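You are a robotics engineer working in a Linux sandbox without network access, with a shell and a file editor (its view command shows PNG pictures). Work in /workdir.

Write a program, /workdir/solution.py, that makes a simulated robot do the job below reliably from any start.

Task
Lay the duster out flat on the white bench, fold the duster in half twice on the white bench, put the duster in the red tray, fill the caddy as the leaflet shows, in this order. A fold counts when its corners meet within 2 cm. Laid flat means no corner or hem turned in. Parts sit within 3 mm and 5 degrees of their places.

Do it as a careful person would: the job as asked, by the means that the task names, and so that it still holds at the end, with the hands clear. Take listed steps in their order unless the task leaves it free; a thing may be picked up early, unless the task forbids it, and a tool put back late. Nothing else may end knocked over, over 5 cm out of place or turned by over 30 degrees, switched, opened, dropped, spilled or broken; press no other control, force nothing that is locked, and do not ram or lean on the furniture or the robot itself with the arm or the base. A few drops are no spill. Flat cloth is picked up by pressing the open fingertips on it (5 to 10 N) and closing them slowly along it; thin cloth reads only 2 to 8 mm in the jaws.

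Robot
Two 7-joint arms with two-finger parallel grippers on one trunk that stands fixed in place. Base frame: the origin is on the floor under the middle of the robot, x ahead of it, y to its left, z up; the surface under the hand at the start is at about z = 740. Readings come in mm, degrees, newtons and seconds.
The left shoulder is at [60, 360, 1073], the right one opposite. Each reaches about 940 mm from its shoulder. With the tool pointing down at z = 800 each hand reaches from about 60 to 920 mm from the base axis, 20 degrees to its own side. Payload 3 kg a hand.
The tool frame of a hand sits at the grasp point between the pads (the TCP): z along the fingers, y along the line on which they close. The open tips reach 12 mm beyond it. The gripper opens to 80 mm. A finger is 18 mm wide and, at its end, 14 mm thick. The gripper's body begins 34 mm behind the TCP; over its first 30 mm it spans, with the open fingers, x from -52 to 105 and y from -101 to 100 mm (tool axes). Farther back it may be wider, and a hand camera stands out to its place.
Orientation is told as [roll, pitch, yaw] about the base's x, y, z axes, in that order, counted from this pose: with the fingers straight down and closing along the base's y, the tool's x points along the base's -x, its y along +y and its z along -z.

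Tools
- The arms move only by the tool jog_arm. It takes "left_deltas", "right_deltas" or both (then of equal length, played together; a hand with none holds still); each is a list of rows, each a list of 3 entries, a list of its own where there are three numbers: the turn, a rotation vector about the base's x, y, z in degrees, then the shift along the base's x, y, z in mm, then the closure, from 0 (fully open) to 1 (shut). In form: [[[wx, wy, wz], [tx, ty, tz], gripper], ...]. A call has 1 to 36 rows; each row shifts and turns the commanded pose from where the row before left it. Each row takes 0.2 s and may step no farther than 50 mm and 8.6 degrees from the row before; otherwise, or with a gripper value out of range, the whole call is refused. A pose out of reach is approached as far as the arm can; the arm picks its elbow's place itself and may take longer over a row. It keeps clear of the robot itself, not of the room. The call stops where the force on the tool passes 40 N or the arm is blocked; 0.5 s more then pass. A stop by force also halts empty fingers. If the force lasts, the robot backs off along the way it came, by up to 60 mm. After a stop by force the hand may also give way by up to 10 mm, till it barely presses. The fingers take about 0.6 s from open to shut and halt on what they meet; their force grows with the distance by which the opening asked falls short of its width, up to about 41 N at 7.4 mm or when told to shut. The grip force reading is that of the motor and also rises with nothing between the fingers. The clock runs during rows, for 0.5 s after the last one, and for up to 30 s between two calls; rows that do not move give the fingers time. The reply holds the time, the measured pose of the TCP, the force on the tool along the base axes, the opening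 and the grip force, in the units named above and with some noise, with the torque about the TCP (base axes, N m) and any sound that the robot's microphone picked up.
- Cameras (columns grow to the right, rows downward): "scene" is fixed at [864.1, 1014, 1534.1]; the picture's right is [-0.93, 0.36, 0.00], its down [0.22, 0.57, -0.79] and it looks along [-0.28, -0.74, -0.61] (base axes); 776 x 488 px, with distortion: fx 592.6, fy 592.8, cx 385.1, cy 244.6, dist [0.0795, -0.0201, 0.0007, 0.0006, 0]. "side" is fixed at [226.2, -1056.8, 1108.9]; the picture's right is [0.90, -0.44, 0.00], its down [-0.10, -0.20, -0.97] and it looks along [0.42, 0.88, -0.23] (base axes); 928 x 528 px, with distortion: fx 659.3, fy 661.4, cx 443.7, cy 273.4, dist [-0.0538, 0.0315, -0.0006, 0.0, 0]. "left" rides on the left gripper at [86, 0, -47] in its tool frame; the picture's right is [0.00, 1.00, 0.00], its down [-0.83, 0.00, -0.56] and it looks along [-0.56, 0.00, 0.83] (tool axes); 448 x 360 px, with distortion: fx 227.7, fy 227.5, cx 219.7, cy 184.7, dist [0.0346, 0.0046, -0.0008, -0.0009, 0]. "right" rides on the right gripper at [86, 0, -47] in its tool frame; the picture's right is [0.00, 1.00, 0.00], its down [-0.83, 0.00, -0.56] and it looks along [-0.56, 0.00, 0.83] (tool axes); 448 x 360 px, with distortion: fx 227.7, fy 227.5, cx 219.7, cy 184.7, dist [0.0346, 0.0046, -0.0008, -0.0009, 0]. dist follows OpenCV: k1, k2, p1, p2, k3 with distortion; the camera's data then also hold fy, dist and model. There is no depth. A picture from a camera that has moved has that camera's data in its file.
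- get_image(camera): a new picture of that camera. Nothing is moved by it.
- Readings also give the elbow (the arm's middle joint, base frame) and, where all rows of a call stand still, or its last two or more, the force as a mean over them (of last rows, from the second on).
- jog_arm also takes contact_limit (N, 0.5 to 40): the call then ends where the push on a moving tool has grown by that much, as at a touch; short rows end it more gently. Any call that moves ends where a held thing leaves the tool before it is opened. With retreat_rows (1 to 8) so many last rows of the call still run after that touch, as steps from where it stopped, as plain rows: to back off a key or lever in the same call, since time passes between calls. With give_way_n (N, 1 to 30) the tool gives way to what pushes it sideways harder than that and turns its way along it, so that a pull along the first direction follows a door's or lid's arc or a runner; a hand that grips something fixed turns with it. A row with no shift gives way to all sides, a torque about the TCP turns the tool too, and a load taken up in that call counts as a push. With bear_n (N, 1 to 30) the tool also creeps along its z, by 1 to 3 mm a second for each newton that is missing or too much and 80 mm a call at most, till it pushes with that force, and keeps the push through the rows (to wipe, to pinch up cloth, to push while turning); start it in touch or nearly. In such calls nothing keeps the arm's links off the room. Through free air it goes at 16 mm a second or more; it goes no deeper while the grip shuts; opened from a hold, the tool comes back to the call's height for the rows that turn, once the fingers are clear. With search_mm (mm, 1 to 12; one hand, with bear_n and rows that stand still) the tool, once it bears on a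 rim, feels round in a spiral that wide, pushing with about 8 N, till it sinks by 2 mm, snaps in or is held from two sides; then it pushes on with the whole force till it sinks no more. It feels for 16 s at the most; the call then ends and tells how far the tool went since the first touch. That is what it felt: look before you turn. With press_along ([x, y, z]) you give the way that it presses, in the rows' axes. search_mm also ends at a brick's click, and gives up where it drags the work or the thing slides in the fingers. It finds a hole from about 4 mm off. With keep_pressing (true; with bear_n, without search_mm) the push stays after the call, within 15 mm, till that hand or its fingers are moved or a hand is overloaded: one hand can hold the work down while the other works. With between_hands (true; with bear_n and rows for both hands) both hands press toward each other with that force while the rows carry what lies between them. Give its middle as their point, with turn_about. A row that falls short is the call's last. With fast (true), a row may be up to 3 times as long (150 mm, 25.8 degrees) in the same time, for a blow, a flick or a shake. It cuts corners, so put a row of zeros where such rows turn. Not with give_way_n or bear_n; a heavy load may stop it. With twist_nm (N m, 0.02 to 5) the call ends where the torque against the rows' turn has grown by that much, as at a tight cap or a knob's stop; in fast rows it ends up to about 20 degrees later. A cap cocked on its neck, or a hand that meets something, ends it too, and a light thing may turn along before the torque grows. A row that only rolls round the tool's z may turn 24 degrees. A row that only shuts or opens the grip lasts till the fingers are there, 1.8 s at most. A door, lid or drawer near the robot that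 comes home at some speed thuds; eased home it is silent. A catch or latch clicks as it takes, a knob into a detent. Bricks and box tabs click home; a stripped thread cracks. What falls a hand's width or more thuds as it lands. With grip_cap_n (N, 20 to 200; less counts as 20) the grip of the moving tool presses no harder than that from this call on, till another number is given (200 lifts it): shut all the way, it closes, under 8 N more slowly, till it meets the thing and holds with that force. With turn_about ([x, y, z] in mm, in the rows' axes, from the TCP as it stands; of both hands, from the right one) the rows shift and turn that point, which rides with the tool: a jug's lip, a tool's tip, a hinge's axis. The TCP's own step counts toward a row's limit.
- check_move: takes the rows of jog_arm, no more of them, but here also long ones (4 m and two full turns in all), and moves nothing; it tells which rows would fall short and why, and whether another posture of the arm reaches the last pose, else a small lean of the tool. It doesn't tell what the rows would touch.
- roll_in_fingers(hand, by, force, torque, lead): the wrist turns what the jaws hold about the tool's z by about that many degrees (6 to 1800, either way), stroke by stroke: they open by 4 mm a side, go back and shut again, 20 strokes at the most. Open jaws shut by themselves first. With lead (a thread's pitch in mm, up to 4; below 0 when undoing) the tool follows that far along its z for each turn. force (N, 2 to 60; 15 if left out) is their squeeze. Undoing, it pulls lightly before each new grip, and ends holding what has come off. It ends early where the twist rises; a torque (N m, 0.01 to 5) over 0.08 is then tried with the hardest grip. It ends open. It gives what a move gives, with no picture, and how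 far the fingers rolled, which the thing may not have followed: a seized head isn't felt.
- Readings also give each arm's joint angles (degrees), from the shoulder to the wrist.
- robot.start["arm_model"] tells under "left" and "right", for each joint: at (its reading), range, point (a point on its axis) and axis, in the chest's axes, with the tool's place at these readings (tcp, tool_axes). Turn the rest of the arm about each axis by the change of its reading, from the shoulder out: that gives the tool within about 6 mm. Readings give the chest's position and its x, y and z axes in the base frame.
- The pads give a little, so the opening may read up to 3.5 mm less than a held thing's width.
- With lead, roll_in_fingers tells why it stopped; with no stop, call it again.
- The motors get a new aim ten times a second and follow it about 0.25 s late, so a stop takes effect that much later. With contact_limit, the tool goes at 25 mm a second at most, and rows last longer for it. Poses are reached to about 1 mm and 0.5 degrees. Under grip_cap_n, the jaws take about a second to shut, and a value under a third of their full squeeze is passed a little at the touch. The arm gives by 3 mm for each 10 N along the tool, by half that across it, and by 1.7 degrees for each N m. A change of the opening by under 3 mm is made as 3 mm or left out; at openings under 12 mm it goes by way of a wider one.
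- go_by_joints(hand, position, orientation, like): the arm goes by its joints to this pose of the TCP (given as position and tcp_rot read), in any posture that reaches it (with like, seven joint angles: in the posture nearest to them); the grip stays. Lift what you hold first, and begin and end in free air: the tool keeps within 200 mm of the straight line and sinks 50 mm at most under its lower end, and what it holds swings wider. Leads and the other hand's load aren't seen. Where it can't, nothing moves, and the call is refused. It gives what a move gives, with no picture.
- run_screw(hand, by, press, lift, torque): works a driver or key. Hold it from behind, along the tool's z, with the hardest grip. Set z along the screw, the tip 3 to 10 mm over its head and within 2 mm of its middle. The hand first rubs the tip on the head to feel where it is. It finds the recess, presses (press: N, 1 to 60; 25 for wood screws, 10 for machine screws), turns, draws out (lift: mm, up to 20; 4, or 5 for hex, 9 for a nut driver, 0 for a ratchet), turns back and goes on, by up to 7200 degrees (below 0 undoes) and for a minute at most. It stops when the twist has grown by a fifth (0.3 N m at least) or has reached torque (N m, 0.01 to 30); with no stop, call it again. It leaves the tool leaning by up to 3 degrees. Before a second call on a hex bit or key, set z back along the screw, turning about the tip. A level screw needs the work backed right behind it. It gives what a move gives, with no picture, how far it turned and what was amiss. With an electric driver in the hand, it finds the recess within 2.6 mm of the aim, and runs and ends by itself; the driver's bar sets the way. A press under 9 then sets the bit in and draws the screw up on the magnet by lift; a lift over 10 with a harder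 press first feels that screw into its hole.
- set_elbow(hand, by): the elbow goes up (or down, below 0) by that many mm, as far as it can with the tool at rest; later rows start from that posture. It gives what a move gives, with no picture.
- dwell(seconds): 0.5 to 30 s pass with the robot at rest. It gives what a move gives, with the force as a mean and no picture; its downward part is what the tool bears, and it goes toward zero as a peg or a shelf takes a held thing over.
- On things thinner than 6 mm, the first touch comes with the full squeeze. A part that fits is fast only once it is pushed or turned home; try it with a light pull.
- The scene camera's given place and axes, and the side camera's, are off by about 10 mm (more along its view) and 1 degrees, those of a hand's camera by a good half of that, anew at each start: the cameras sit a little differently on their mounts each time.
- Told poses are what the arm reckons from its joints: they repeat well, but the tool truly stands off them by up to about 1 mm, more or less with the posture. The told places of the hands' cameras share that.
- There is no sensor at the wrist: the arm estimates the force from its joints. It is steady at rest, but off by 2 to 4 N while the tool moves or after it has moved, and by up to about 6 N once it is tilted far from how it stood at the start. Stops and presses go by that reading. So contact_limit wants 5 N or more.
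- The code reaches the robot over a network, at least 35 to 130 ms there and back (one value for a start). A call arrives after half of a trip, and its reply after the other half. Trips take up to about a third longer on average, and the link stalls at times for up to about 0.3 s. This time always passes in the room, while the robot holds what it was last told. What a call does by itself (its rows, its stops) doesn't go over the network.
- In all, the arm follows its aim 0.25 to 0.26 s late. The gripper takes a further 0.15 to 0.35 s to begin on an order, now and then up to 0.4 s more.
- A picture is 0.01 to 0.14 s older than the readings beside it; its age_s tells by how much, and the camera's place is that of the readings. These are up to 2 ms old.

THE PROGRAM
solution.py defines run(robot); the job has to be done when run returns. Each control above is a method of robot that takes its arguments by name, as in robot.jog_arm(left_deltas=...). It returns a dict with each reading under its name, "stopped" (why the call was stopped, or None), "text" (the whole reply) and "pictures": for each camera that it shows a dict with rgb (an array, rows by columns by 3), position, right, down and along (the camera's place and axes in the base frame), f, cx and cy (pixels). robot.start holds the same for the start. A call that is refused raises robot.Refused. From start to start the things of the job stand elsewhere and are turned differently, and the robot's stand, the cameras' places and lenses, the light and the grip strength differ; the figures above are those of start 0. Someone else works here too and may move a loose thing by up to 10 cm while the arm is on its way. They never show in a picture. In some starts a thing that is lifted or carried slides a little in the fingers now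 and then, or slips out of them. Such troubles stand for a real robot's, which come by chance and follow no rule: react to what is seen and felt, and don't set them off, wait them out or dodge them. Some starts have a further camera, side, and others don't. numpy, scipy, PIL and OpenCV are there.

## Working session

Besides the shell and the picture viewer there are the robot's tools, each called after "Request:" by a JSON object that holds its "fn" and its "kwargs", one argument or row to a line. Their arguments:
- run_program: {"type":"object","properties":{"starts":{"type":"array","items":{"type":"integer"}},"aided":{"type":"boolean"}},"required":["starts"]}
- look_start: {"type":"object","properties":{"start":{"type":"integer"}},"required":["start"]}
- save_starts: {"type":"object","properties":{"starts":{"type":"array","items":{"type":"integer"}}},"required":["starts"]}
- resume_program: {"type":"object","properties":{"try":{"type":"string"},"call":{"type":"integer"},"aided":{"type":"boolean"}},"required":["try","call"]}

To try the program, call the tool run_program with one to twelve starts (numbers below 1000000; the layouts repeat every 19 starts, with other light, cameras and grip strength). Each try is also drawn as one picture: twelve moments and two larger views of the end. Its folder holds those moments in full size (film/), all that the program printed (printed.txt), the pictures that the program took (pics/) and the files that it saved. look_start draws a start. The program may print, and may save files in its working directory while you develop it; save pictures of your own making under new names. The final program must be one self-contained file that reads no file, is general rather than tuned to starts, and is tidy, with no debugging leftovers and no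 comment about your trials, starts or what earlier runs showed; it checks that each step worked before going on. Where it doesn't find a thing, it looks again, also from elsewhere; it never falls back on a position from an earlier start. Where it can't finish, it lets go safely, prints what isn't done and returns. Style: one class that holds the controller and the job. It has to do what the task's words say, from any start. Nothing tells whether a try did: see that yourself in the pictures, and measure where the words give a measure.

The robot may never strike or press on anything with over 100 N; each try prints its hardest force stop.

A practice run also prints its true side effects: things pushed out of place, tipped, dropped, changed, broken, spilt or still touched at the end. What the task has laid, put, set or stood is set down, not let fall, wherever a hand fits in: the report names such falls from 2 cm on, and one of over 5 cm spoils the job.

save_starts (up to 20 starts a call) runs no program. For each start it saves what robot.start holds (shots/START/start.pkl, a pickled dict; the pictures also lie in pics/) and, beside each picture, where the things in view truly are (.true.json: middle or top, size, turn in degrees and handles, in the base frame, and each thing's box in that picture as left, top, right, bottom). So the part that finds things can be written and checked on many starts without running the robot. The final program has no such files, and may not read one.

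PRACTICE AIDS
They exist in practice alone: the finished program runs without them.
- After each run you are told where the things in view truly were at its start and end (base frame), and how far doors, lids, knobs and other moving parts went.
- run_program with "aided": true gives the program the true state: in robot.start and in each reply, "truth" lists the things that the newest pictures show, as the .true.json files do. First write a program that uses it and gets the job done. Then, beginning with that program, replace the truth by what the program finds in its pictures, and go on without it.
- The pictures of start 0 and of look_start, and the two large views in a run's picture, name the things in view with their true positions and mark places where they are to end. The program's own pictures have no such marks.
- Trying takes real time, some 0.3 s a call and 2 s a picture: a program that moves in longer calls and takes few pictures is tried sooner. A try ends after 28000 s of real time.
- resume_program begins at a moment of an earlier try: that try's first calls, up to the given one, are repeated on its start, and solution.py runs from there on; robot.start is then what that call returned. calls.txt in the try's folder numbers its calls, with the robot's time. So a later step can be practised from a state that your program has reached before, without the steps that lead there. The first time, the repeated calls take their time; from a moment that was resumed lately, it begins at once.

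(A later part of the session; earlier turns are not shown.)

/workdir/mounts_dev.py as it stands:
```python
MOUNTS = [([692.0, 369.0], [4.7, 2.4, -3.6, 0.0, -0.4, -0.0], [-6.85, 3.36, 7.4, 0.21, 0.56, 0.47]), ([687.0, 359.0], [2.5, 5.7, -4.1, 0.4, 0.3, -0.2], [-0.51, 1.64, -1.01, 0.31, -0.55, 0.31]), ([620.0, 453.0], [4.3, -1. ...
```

Request:
{"fn": "run_program", "kwargs": {
  "starts": [95,97,98,100,102,103,104,105,106,110,112,113],
  "aided": true
}}

```text
start 95: the program ran to its end; ended at 717 s after 392 calls; force stops 1, the hardest at 40 N; side effects: none; picture: runs/048_start95/film.png
truly, at the start (base frame, mm): duster middle [550.0, -4.0, 762.0], its own corners [[452.0, 65.0, 750.0], [511.0, -35.0, 742.0], [512.0, -84.0, 755.0], [622.0, 50.0, 741.0]], 28% lying open; white bench top [648.0, 50.0, 740.0], turned -90.0 degrees; red tray top [498.0, -275.0, 744.0], turned -90.0 degrees; cleaning caddy middle [621.0, 270.0, 757.0], turned -176.0 degrees; alcohol bottle middle [447.0, 396.0, 792.0], turned -6.0 degrees; swab tube middle [419.0, 326.0, 791.0], turned 10.0 degrees; contact cleaner can middle [482.0, 592.0, 794.0], turned -78.0 degrees; inspection loupe middle [414.0, 464.0, 769.0], turned 41.0 degrees; abrasive block middle [525.0, 416.0, 772.0], turned -118.0 degrees; grease pot middle [448.0, 218.0, 770.0], turned 63.0 degrees; terminal brush middle [355.0, 509.0, 781.0], turned -93.0 degrees; red tray middle [498.0, -275.0, 752.0], turned -90.0 degrees
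truly, at the end (base frame, mm): duster middle [500.0, -266.0, 750.0], its own corners [[425.0, -184.0, 745.0], [429.0, -183.0, 760.0], [423.0, -184.0, 754.0], [427.0, -186.0, 747.0]], 24% lying open; white bench top [648.0, 50.0, 740.0], turned -90.0 degrees; red tray top [498.0, -274.0, 744.0], turned -90.0 degrees; cleaning caddy middle [621.0, 270.0, 757.0], turned -176.0 degrees; alcohol bottle middle [699.0, 239.0, 796.0], turned -4.0 degrees; swab tube middle [647.0, 238.0, 795.0], turned 10.0 degrees; contact cleaner can middle [596.0, 234.0, 798.0], turned -77.0 degrees; inspection loupe middle [545.0, 231.0, 773.0], turned 11.0 degrees; abrasive block middle [689.0, 308.0, 776.0], turned -176.0 degrees; grease pot middle [619.0, 302.0, 774.0], turned 64.0 degrees; terminal brush middle [550.0, 299.0, 785.0], turned -176.0 degrees; red tray middle [498.0, -274.0, 752.0], turned -90.0 degrees
The job is done.

start 97: the program ran to its end; ended at 1473 s after 786 calls; force stops 14, the hardest at 40 N; side effects: kit tray was pushed out of place; kit cloth is still touched; picture: runs/048_start97/film.png
truly, at the start (base frame, mm): duster middle [625.0, -123.0, 760.0], its own corners [[535.0, -35.0, 753.0], [558.0, -129.0, 742.0], [564.0, -223.0, 744.0], [697.0, -52.0, 741.0]], 24% lying open; white bench top [648.0, -50.0, 740.0], turned -90.0 degrees; red tray top [498.0, -375.0, 744.0], turned -90.0 degrees; cleaning caddy middle [627.0, 150.0, 757.0], turned -177.0 degrees; alcohol bottle middle [479.0, 39.0, 792.0], turned -163.0 degrees; swab tube middle [410.0, 399.0, 791.0], turned -166.0 degrees; contact cleaner can middle [435.0, 150.0, 794.0], turned -65.0 degrees; inspection loupe middle [435.0, 294.0, 769.0], turned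 65.0 degrees; abrasive block middle [541.0, 294.0, 772.0], turned 130.0 degrees; grease pot middle [480.0, 481.0, 770.0], turned 82.0 degrees; terminal brush middle [360.0, 384.0, 781.0], turned 119.0 degrees; red tray middle [498.0, -375.0, 752.0], turned -90.0 degrees
truly, at the end (base frame, mm): duster middle [513.0, -280.0, 742.0], its own corners [[359.0, -454.0, 746.0], [348.0, -124.0, 741.0], [677.0, -112.0, 743.0], [684.0, -419.0, 748.0]], 96% lying open; white bench top [648.0, -50.0, 740.0], turned -90.0 degrees; red tray top [864.0, -494.0, 744.0], turned -90.0 degrees; cleaning caddy middle [627.0, 150.0, 757.0], turned -177.0 degrees; alcohol bottle middle [479.0, 39.0, 792.0], turned -163.0 degrees; swab tube middle [410.0, 399.0, 791.0], turned -166.0 degrees; contact cleaner can middle [435.0, 150.0, 794.0], turned -65.0 degrees; inspection loupe middle [435.0, 294.0, 769.0], turned 65.0 degrees; abrasive block middle [541.0, 294.0, 772.0], turned 130.0 degrees; grease pot middle [480.0, 481.0, 770.0], turned 82.0 degrees; terminal brush middle [360.0, 384.0, 781.0], turned 119.0 degrees

start 98: the program ran to its end; ended at 1951 s after 999 calls; force stops 2, the hardest at 40 N; side effects: none; picture: runs/048_start98/film.png
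truly, at the start (base frame, mm): duster middle [673.0, -46.0, 763.0], its own corners [[586.0, -4.0, 756.0], [635.0, -62.0, 741.0], [648.0, -122.0, 763.0], [695.0, 53.0, 741.0]], 24% lying open; white bench top [698.0, -50.0, 740.0], turned -90.0 degrees; red tray top [548.0, -375.0, 744.0], turned -90.0 degrees; cleaning caddy middle [662.0, 286.0, 757.0], turned -173.0 degrees; alcohol bottle middle [450.0, 202.0, 792.0], turned 91.0 degrees; swab tube middle [423.0, 260.0, 791.0], turned -133.0 degrees; contact cleaner can middle [561.0, 433.0, 794.0], turned 146.0 degrees; inspection loupe middle [428.0, -21.0, 769.0], turned -109.0 degrees; abrasive block middle [476.0, 505.0, 772.0], turned 79.0 degrees; grease pot middle [444.0, 399.0, 770.0], turned 61.0 degrees; terminal brush middle [573.0, 63.0, 781.0], turned -148.0 degrees; red tray middle [548.0, -375.0, 752.0], turned -90.0 degrees; leaflet middle [911.0, 301.0, 873.0], turned -96.0 degrees
truly, at the end (base frame, mm): duster middle [552.0, -356.0, 748.0], its own corners [[483.0, -265.0, 753.0], [482.0, -266.0, 754.0], [492.0, -268.0, 758.0], [488.0, -263.0, 750.0]], 26% lying open; white bench top [698.0, -50.0, 740.0], turned -90.0 degrees; red tray top [548.0, -377.0, 744.0], turned -90.0 degrees; cleaning caddy middle [662.0, 285.0, 757.0], turned -173.0 degrees; alcohol bottle middle [742.0, 262.0, 796.0], turned 95.0 degrees; swab tube middle [688.0, 254.0, 795.0], turned -133.0 degrees; contact cleaner can middle [639.0, 247.0, 798.0], turned 154.0 degrees; inspection loupe middle [588.0, 242.0, 773.0], turned -108.0 degrees; abrasive block middle [476.0, 506.0, 772.0], turned 80.0 degrees; grease pot middle [443.0, 396.0, 770.0], turned 57.0 degrees; terminal brush middle [611.0, 87.0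, 755.0], turned 32.0 degrees; red tray middle [548.0, -377.0, 752.0], turned -90.0 degrees

start 100: the program ran to its end; ended at 1590 s after 822 calls; force stops 1, the hardest at 40 N; side effects: kit tray was pushed out of place; picture: runs/048_start100/film.png
truly, at the start (base frame, mm): duster middle [614.0, -78.0, 764.0], its own corners [[524.0, -16.0, 752.0], [551.0, -94.0, 742.0], [565.0, -138.0, 741.0], [667.0, -25.0, 741.0]], 23% lying open; white bench top [748.0, -50.0, 740.0], turned -90.0 degrees; red tray top [598.0, -375.0, 744.0], turned -90.0 degrees; cleaning caddy middle [704.0, 179.0, 757.0], turned 116.0 degrees; alcohol bottle middle [466.0, 270.0, 792.0], turned 69.0 degrees; swab tube middle [494.0, 371.0, 791.0], turned 94.0 degrees; contact cleaner can middle [554.0, 224.0, 794.0], turned 12.0 degrees; inspection loupe middle [516.0, 74.0, 769.0], turned -83.0 degrees; abrasive block middle [478.0, 438.0, 772.0], turned 157.0 degrees; grease pot middle [601.0, 347.0, 770.0], turned -19.0 degrees; terminal brush middle [539.0, 133.0, 781.0], turned 179.0 degrees; red tray middle [598.0, -375.0, 752.0], turned -90.0 degrees; leaflet middle [953.0, 213.0, 873.0], turned -98.0 degrees
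truly, at the end (base frame, mm): duster middle [612.0, -197.0, 742.0], its own corners [[449.0, -31.0, 750.0], [767.0, -45.0, 753.0], [782.0, -360.0, 741.0], [453.0, -350.0, 750.0]], 93% lying open; white bench top [748.0, -50.0, 740.0], turned -90.0 degrees; red tray top [947.0, -491.0, 744.0], turned -90.0 degrees; cleaning caddy middle [704.0, 179.0, 757.0], turned 116.0 degrees; alcohol bottle middle [466.0, 270.0, 792.0], turned 69.0 degrees; swab tube middle [494.0, 371.0, 791.0], turned 94.0 degrees; contact cleaner can middle [554.0, 224.0, 794.0], turned 12.0 degrees; inspection loupe middle [689.0, 447.0, 769.0], turned -83.0 degrees; abrasive block middle [478.0, 438.0, 772.0], turned 157.0 degrees; grease pot middle [601.0, 347.0, 770.0], turned -19.0 degrees; terminal brush middle [539.0, 133.0, 781.0], turned 179.0 degrees

start 102: the program ran to its end; ended at 1601 s after 850 calls; force stops 21, the hardest at 40 N; side effects: kit tray was pushed out of place; kit tray is still touched; kit cloth is still touched; picture: runs/048_start102/film.png
truly, at the start (base frame, mm): duster middle [589.0, -24.0, 762.0], its own corners [[516.0, 68.0, 741.0], [571.0, -38.0, 741.0], [597.0, -191.0, 741.0], [631.0, 47.0, 741.0]], 31% lying open; white bench top [648.0, -50.0, 740.0], turned -90.0 degrees; red tray top [498.0, -375.0, 744.0], turned -90.0 degrees; cleaning caddy middle [595.0, 293.0, 757.0], turned 95.0 degrees; alcohol bottle middle [500.0, 473.0, 792.0], turned 126.0 degrees; swab tube middle [451.0, 308.0, 791.0], turned 71.0 degrees; contact cleaner can middle [332.0, 104.0, 794.0], turned 123.0 degrees; inspection loupe middle [445.0, 389.0, 769.0], turned 157.0 degrees; abrasive block middle [427.0, 66.0, 772.0], turned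 92.0 degrees; grease pot middle [493.0, 70.0, 770.0], turned -123.0 degrees; terminal brush middle [440.0, 205.0, 781.0], turned 92.0 degrees; leaflet middle [809.0, 313.0, 873.0], turned -91.0 degrees; red tray middle [498.0, -375.0, 752.0], turned -90.0 degrees
truly, at the end (base frame, mm): duster middle [536.0, -245.0, 741.0], its own corners [[371.0, -418.0, 741.0], [704.0, -403.0, 752.0], [699.0, -78.0, 750.0], [368.0, -83.0, 741.0]], 98% lying open; red tray top [864.0, -494.0, 744.0], turned -90.0 degrees; cleaning caddy middle [595.0, 293.0, 757.0], turned 95.0 degrees; alcohol bottle middle [500.0, 473.0, 792.0], turned 126.0 degrees; swab tube middle [451.0, 308.0, 791.0], turned 71.0 degrees; contact cleaner can middle [332.0, 104.0, 794.0], turned 123.0 degrees; inspection loupe middle [445.0, 389.0, 769.0], turned 157.0 degrees; abrasive block middle [427.0, 66.0, 772.0], turned 92.0 degrees; grease pot middle [493.0, 70.0, 770.0], turned -123.0 degrees; terminal brush middle [440.0, 205.0, 781.0], turned 92.0 degrees; red tray middle [864.0, -494.0, 752.0], turned -90.0 degrees; leaflet middle [809.0, 313.0, 873.0], turned -91.0 degrees

start 103: the program ran to its end; ended at 1626 s after 860 calls; force stops 10, the hardest at 40 N; side effects: kit tray was pushed out of place; kit cloth is still touched; picture: runs/048_start103/film.png
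truly, at the start (base frame, mm): duster middle [676.0, 35.0, 765.0], its own corners [[589.0, 96.0, 752.0], [617.0, 19.0, 755.0], [612.0, -38.0, 741.0], [725.0, 128.0, 741.0]], 23% lying open; white bench top [748.0, 50.0, 740.0], turned -90.0 degrees; red tray top [598.0, -275.0, 744.0], turned -90.0 degrees; cleaning caddy middle [729.0, 270.0, 757.0], turned 75.0 degrees; alcohol bottle middle [626.0, 464.0, 792.0], turned 160.0 degrees; swab tube middle [537.0, 111.0, 791.0], turned -91.0 degrees; contact cleaner can middle [494.0, 430.0, 794.0], turned -141.0 degrees; inspection loupe middle [531.0, 255.0, 769.0], turned 39.0 degrees; abrasive block middle [595.0, 558.0, 772.0], turned 48.0 degrees; grease pot middle [707.0, 508.0, 770.0], turned 25.0 degrees; terminal brush middle [563.0, 491.0, 781.0], turned -69.0 degrees; red tray middle [598.0, -275.0, 752.0], turned -90.0 degrees
truly, at the end (base frame, mm): duster middle [507.0, -96.0, 746.0], its own corners [[459.0, -15.0, 761.0], [420.0, -29.0, 742.0], [421.0, -23.0, 749.0], [449.0, -18.0, 784.0]], 25% lying open; white bench top [748.0, 50.0, 740.0], turned -90.0 degrees; red tray top [955.0, -394.0, 744.0], turned -90.0 degrees; cleaning caddy middle [729.0, 270.0, 757.0], turned 75.0 degrees; alcohol bottle middle [626.0, 464.0, 792.0], turned 160.0 degrees; swab tube middle [478.0, 144.0, 791.0], turned -104.0 degrees; contact cleaner can middle [494.0, 430.0, 794.0], turned -141.0 degrees; inspection loupe middle [531.0, 255.0, 769.0], turned 39.0 degrees; abrasive block middle [595.0, 558.0, 772.0], turned 48.0 degrees; grease pot middle [707.0, 508.0, 770.0], turned 25.0 degrees; terminal brush middle [563.0, 491.0, 781.0], turned -69.0 degrees

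start 104: the program ran to its end; ended at 598 s after 3688 calls; force stops 1, the hardest at 40 N; side effects: kit tray was pushed out of place; picture: runs/048_start104/film.png
truly, at the start (base frame, mm): duster middle [452.0, -127.0, 763.0], its own corners [[359.0, -64.0, 752.0], [406.0, -143.0, 757.0], [414.0, -190.0, 756.0], [524.0, -72.0, 741.0]], 26% lying open; white bench top [598.0, -50.0, 740.0], turned -90.0 degrees; red tray top [448.0, -375.0, 744.0], turned -90.0 degrees; cleaning caddy middle [528.0, 171.0, 757.0], turned 105.0 degrees; alcohol bottle middle [351.0, 209.0, 792.0], turned 8.0 degrees; swab tube middle [381.0, 494.0, 791.0], turned -41.0 degrees; contact cleaner can middle [332.0, 322.0, 794.0], turned -30.0 degrees; inspection loupe middle [395.0, 305.0, 769.0], turned 2.0 degrees; abrasive block middle [562.0, 402.0, 772.0], turned 174.0 degrees; grease pot middle [388.0, 53.0, 770.0], turned 99.0 degrees; terminal brush middle [477.0, 453.0, 781.0], turned -1.0 degrees; leaflet middle [780.0, 196.0, 873.0], turned -89.0 degrees; red tray middle [448.0, -375.0, 752.0], turned -90.0 degrees
truly, at the end (base frame, mm): duster middle [456.0, -256.0, 743.0], its own corners [[622.0, -417.0, 741.0], [314.0, -403.0, 741.0], [294.0, -85.0, 746.0], [608.0, -99.0, 749.0]], 93% lying open; white bench top [598.0, -50.0, 740.0], turned -90.0 degrees; red tray top [814.0, -493.0, 744.0], turned -89.0 degrees; cleaning caddy middle [528.0, 171.0, 757.0], turned 105.0 degrees; alcohol bottle middle [351.0, 209.0, 792.0], turned 8.0 degrees; swab tube middle [381.0, 494.0, 791.0], turned -41.0 degrees; contact cleaner can middle [332.0, 322.0, 794.0], turned -30.0 degrees; inspection loupe middle [395.0, 305.0, 769.0], turned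 2.0 degrees; abrasive block middle [562.0, 402.0, 772.0], turned 174.0 degrees; grease pot middle [388.0, 53.0, 770.0], turned 99.0 degrees; terminal brush middle [477.0, 453.0, 781.0], turned -1.0 degrees; leaflet middle [780.0, 196.0, 873.0], turned -89.0 degrees

start 105: the program ran to its end; ended at 1541 s after 845 calls; force stops 0; side effects: kit tray was pushed out of place; kit cloth is still touched; picture: runs/048_start105/film.png
truly, at the start (base frame, mm): duster middle [624.0, -121.0, 763.0], its own corners [[550.0, -24.0, 741.0], [583.0, -131.0, 741.0], [564.0, -223.0, 742.0], [707.0, -76.0, 741.0]], 28% lying open; white bench top [748.0, -50.0, 740.0], turned -90.0 degrees; red tray top [598.0, -375.0, 744.0], turned -90.0 degrees; cleaning caddy middle [720.0, 296.0, 757.0], turned 38.0 degrees; alcohol bottle middle [424.0, 51.0, 792.0], turned 112.0 degrees; swab tube middle [543.0, 407.0, 791.0], turned 70.0 degrees; contact cleaner can middle [493.0, 125.0, 794.0], turned -135.0 degrees; inspection loupe middle [443.0, 259.0, 769.0], turned 122.0 degrees; abrasive block middle [518.0, 330.0, 772.0], turned 28.0 degrees; grease pot middle [640.0, 71.0, 770.0], turned -168.0 degrees; terminal brush middle [708.0, 56.0, 781.0], turned -96.0 degrees; red tray middle [598.0, -375.0, 752.0], turned -90.0 degrees; leaflet middle [971.0, 241.0, 873.0], turned -91.0 degrees
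truly, at the end (base frame, mm): duster middle [449.0, -28.0, 1123.0], its own corners [[457.0, -41.0, 960.0], [388.0, -57.0, 998.0], [494.0, -67.0, 1096.0], [481.0, 15.0, 1181.0]], 13% lying open; white bench top [748.0, -50.0, 740.0], turned -90.0 degrees; red tray top [946.0, -494.0, 744.0], turned -90.0 degrees; cleaning caddy middle [720.0, 296.0, 757.0], turned 38.0 degrees; alcohol bottle middle [659.0, 445.0, 792.0], turned 110.0 degrees; swab tube middle [543.0, 407.0, 791.0], turned 70.0 degrees; contact cleaner can middle [493.0, 125.0, 794.0], turned -135.0 degrees; inspection loupe middle [443.0, 259.0, 769.0], turned 122.0 degrees; abrasive block middle [518.0, 330.0, 772.0], turned 28.0 degrees; grease pot middle [600.0, 146.0, 770.0], turned -167.0 degrees; terminal brush middle [539.0, 204.0, 781.0], turned -180.0 degrees

start 106: the program ran to its end; ended at 1544 s after 789 calls; force stops 7, the hardest at 40 N; side effects: kit tray was pushed out of place; kit cloth is still touched; picture: runs/048_start106/film.png
truly, at the start (base frame, mm): duster middle [617.0, -5.0, 761.0], its own corners [[540.0, 79.0, 751.0], [565.0, -13.0, 742.0], [547.0, -124.0, 748.0], [746.0, 44.0, 741.0]], 30% lying open; white bench top [698.0, 0.0, 740.0], turned -90.0 degrees; red tray top [548.0, -325.0, 744.0], turned -90.0 degrees; cleaning caddy middle [706.0, 382.0, 757.0], turned 72.0 degrees; alcohol bottle middle [485.0, 178.0, 792.0], turned 109.0 degrees; swab tube middle [462.0, 60.0, 791.0], turned 84.0 degrees; contact cleaner can middle [551.0, 440.0, 794.0], turned 44.0 degrees; inspection loupe middle [571.0, 275.0, 769.0], turned 163.0 degrees; abrasive block middle [684.0, 214.0, 772.0], turned 76.0 degrees; grease pot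 middle [469.0, 431.0, 770.0], turned -172.0 degrees; terminal brush middle [451.0, 275.0, 781.0], turned -37.0 degrees; red tray middle [548.0, -325.0, 752.0], turned -90.0 degrees; leaflet middle [918.0, 324.0, 873.0], turned -89.0 degrees
truly, at the end (base frame, mm): duster middle [555.0, -343.0, 749.0], its own corners [[641.0, -511.0, 763.0], [497.0, -309.0, 757.0], [464.0, -181.0, 755.0], [583.0, -261.0, 741.0]], 28% lying open; white bench top [698.0, 0.0, 740.0], turned -90.0 degrees; red tray top [915.0, -442.0, 744.0], turned -89.0 degrees; cleaning caddy middle [706.0, 382.0, 757.0], turned 72.0 degrees; alcohol bottle middle [485.0, 178.0, 792.0], turned 109.0 degrees; swab tube middle [462.0, 60.0, 791.0], turned 84.0 degrees; contact cleaner can middle [551.0, 440.0, 794.0], turned 44.0 degrees; inspection loupe middle [571.0, 275.0, 769.0], turned 163.0 degrees; abrasive block middle [684.0, 214.0, 772.0], turned 76.0 degrees; grease pot middle [469.0, 431.0, 770.0], turned -172.0 degrees; terminal brush middle [451.0, 275.0, 781.0], turned -37.0 degrees; red tray middle [915.0, -442.0, 752.0], turned -89.0 degrees

start 110: the program ran to its end; ended at 1232 s after 655 calls; force stops 5, the hardest at 40 N; side effects: none; picture: runs/048_start110/film.png
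truly, at the start (base frame, mm): duster middle [581.0, -89.0, 763.0], its own corners [[501.0, -14.0, 744.0], [537.0, -103.0, 749.0], [525.0, -145.0, 746.0], [631.0, -17.0, 741.0]], 24% lying open; white bench top [698.0, -50.0, 740.0], turned -90.0 degrees; red tray top [548.0, -375.0, 744.0], turned -90.0 degrees; cleaning caddy middle [685.0, 331.0, 757.0], turned -168.0 degrees; alcohol bottle middle [634.0, 122.0, 792.0], turned -124.0 degrees; swab tube middle [456.0, 105.0, 791.0], turned 14.0 degrees; contact cleaner can middle [500.0, 257.0, 794.0], turned 78.0 degrees; inspection loupe middle [473.0, 355.0, 769.0], turned 145.0 degrees; abrasive block middle [400.0, 366.0, 772.0], turned -118.0 degrees; grease pot middle [403.0, 201.0, 770.0], turned -142.0 degrees; terminal brush middle [653.0, 202.0, 781.0], turned -42.0 degrees; red tray middle [548.0, -375.0, 752.0], turned -90.0 degrees
truly, at the end (base frame, mm): duster middle [556.0, -353.0, 749.0], its own corners [[493.0, -259.0, 751.0], [486.0, -259.0, 753.0], [496.0, -265.0, 752.0], [496.0, -258.0, 750.0]], 26% lying open; white bench top [698.0, -50.0, 740.0], turned -90.0 degrees; red tray top [549.0, -374.0, 744.0], turned -91.0 degrees; cleaning caddy middle [685.0, 331.0, 757.0], turned -168.0 degrees; alcohol bottle middle [767.0, 314.0, 796.0], turned -124.0 degrees; swab tube middle [714.0, 302.0, 795.0], turned 13.0 degrees; contact cleaner can middle [664.0, 293.0, 798.0], turned 76.0 degrees; inspection loupe middle [615.0, 282.0, 773.0], turned 145.0 degrees; abrasive block middle [747.0, 379.0, 776.0], turned -168.0 degrees; grease pot middle [678.0, 365.0, 774.0], turned -142.0 degrees; terminal brush middle [610.0, 351.0, 785.0], turned 12.0 degrees; red tray middle [549.0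, -374.0, 752.0], turned -91.0 degrees
The job is done.

start 112: the program ran to its end; ended at 1592 s after 852 calls; force stops 34, the hardest at 40 N; side effects: kit tray was pushed out of place; kit cloth is still touched; picture: runs/048_start112/film.png
truly, at the start (base frame, mm): duster middle [489.0, -39.0, 763.0], its own corners [[382.0, -2.0, 757.0], [453.0, -65.0, 750.0], [462.0, -127.0, 758.0], [541.0, 44.0, 741.0]], 28% lying open; white bench top [598.0, -50.0, 740.0], turned -90.0 degrees; red tray top [448.0, -375.0, 744.0], turned -90.0 degrees; cleaning caddy middle [582.0, 359.0, 757.0], turned -18.0 degrees; alcohol bottle middle [295.0, 4.0, 792.0], turned -6.0 degrees; swab tube middle [302.0, 119.0, 791.0], turned 82.0 degrees; contact cleaner can middle [524.0, 51.0, 794.0], turned 27.0 degrees; inspection loupe middle [514.0, 118.0, 769.0], turned -49.0 degrees; abrasive block middle [630.0, 115.0, 772.0], turned -26.0 degrees; grease pot middle [447.0, 201.0, 770.0], turned -146.0 degrees; terminal brush middle [417.0, 81.0, 781.0], turned -93.0 degrees; leaflet middle [833.0, 283.0, 873.0], turned -91.0 degrees; red tray middle [448.0, -375.0, 752.0], turned -90.0 degrees
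truly, at the end (base frame, mm): duster middle [399.0, -307.0, 743.0], its own corners [[317.0, -146.0, 741.0], [327.0, -455.0, 757.0], [341.0, -481.0, 741.0], [315.0, -161.0, 740.0]], 50% lying open; white bench top [598.0, -50.0, 740.0], turned -90.0 degrees; red tray top [816.0, -493.0, 744.0], turned -90.0 degrees; cleaning caddy middle [582.0, 359.0, 757.0], turned -18.0 degrees; alcohol bottle middle [295.0, 4.0, 792.0], turned -6.0 degrees; swab tube middle [302.0, 119.0, 791.0], turned 82.0 degrees; contact cleaner can middle [524.0, 51.0, 794.0], turned 27.0 degrees; inspection loupe middle [514.0, 118.0, 769.0], turned -49.0 degrees; abrasive block middle [630.0, 115.0, 772.0], turned -26.0 degrees; grease pot middle [447.0, 201.0, 770.0], turned -146.0 degrees; terminal brush middle [417.0, 81.0, 781.0], turned -93.0 degrees

start 113: the program ran to its end; ended at 1495 s after 798 calls; force stops 0; side effects: kit tray was pushed out of place; kit cloth is still touched; picture: runs/048_start113/film.png
truly, at the start (base frame, mm): duster middle [638.0, -7.0, 763.0], its own corners [[547.0, 38.0, 754.0], [589.0, -32.0, 741.0], [573.0, -69.0, 741.0], [720.0, 55.0, 741.0]], 25% lying open; white bench top [748.0, -50.0, 740.0], turned -90.0 degrees; red tray top [598.0, -375.0, 744.0], turned -90.0 degrees; cleaning caddy middle [682.0, 345.0, 757.0], turned -65.0 degrees; alcohol bottle middle [502.0, 349.0, 792.0], turned -132.0 degrees; swab tube middle [463.0, 261.0, 791.0], turned 66.0 degrees; contact cleaner can middle [541.0, 229.0, 794.0], turned 13.0 degrees; inspection loupe middle [551.0, 128.0, 769.0], turned -101.0 degrees; abrasive block middle [646.0, 156.0, 772.0], turned -169.0 degrees; grease pot middle [484.0, 61.0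, 770.0], turned 123.0 degrees; terminal brush middle [451.0, 141.0, 781.0], turned -140.0 degrees; red tray middle [598.0, -375.0, 752.0], turned -90.0 degrees
truly, at the end (base frame, mm): duster middle [737.0, -495.0, 750.0], its own corners [[646.0, -429.0, 760.0], [666.0, -425.0, 752.0], [639.0, -433.0, 745.0], [644.0, -434.0, 758.0]], 25% lying open; white bench top [748.0, -50.0, 740.0], turned -90.0 degrees; red tray top [753.0, -494.0, 744.0], turned -90.0 degrees; cleaning caddy middle [682.0, 345.0, 757.0], turned -65.0 degrees; alcohol bottle middle [502.0, 349.0, 792.0], turned -132.0 degrees; swab tube middle [463.0, 261.0, 791.0], turned 66.0 degrees; contact cleaner can middle [541.0, 229.0, 794.0], turned 13.0 degrees; inspection loupe middle [551.0, 128.0, 769.0], turned -101.0 degrees; abrasive block middle [646.0, 156.0, 772.0], turned -169.0 degrees; grease pot middle [479.0, 448.0, 770.0], turned 123.0 degrees; terminal brush middle [451.0, 141.0, 781.0], turned -140.0 degrees; red tray middle [753.0, -494.0, 752.0], turned -90.0 degrees
```

```bash
cd /workdir; ls; ls runs | tail -15; wc -l src/*.py; cat mk.sh
```

```text
__pycache__
cal.py
core.py
core_old.py
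cv.py
dev.py
e1.py
e10.py
e11.py
e12.py
e13.py
e14.py
e15.py
e16.py
e17.py
e18.py
e19.py
e2.py
e20.py
e21.py
e22.py
e23.py
e24.py
e25.py
e3.py
e4.py
e5.py
e6.py
e7.py
e8.py
e9.py
ed.py
f1.py
f2.py
folds.py
grip.py
hk.py
hooks.py
hs.py
k.sh
kink.py
lab.py
last.sh
lib.py
mk.sh
mkl.sh
mont.py
mounts.py
mounts_dev.py
pics
pin.py
pk.py
runs
seq.py
seq2.py
seq3.py
setup.py
shots
show.sh
solution.py
src
src_ctx12
src_ctx5
src_ctx6
src_ctx7
src_ctx8
src_ctx9
st.tpl
start0
sv.py
t1.py
t10.py
t11.py
t12.py
t13.py
t14.py
t15.py
t16.py
t17.py
t18.py
t2.py
t3.py
t4.py
t5.py
t6.py
t7.py
t8.py
t9.py
tong.py
top.py
truth.py
v
views.py
wr.py
zoom.py
045_start71
046_start71
047_start71
048_start100
048_start102
048_start103
048_start104
048_start105
048_start106
048_start110
048_start112
048_start113
048_start95
048_start97
048_start98
  197 src/a_head.py
  132 src/b_motion.py
  199 src/c_see.py
  160 src/d_survey.py
   97 src/e_shape.py
  453 src/f_cloth.py
  238 src/g_caddy.py
   56 src/h_main.py
 1532 total
#!/bin/sh
cat src/[a-h]_*.py > core.py; cat core.py mounts_dev.py dev.py "$1" > solution.py; python3 -m py_compile solution.py
```

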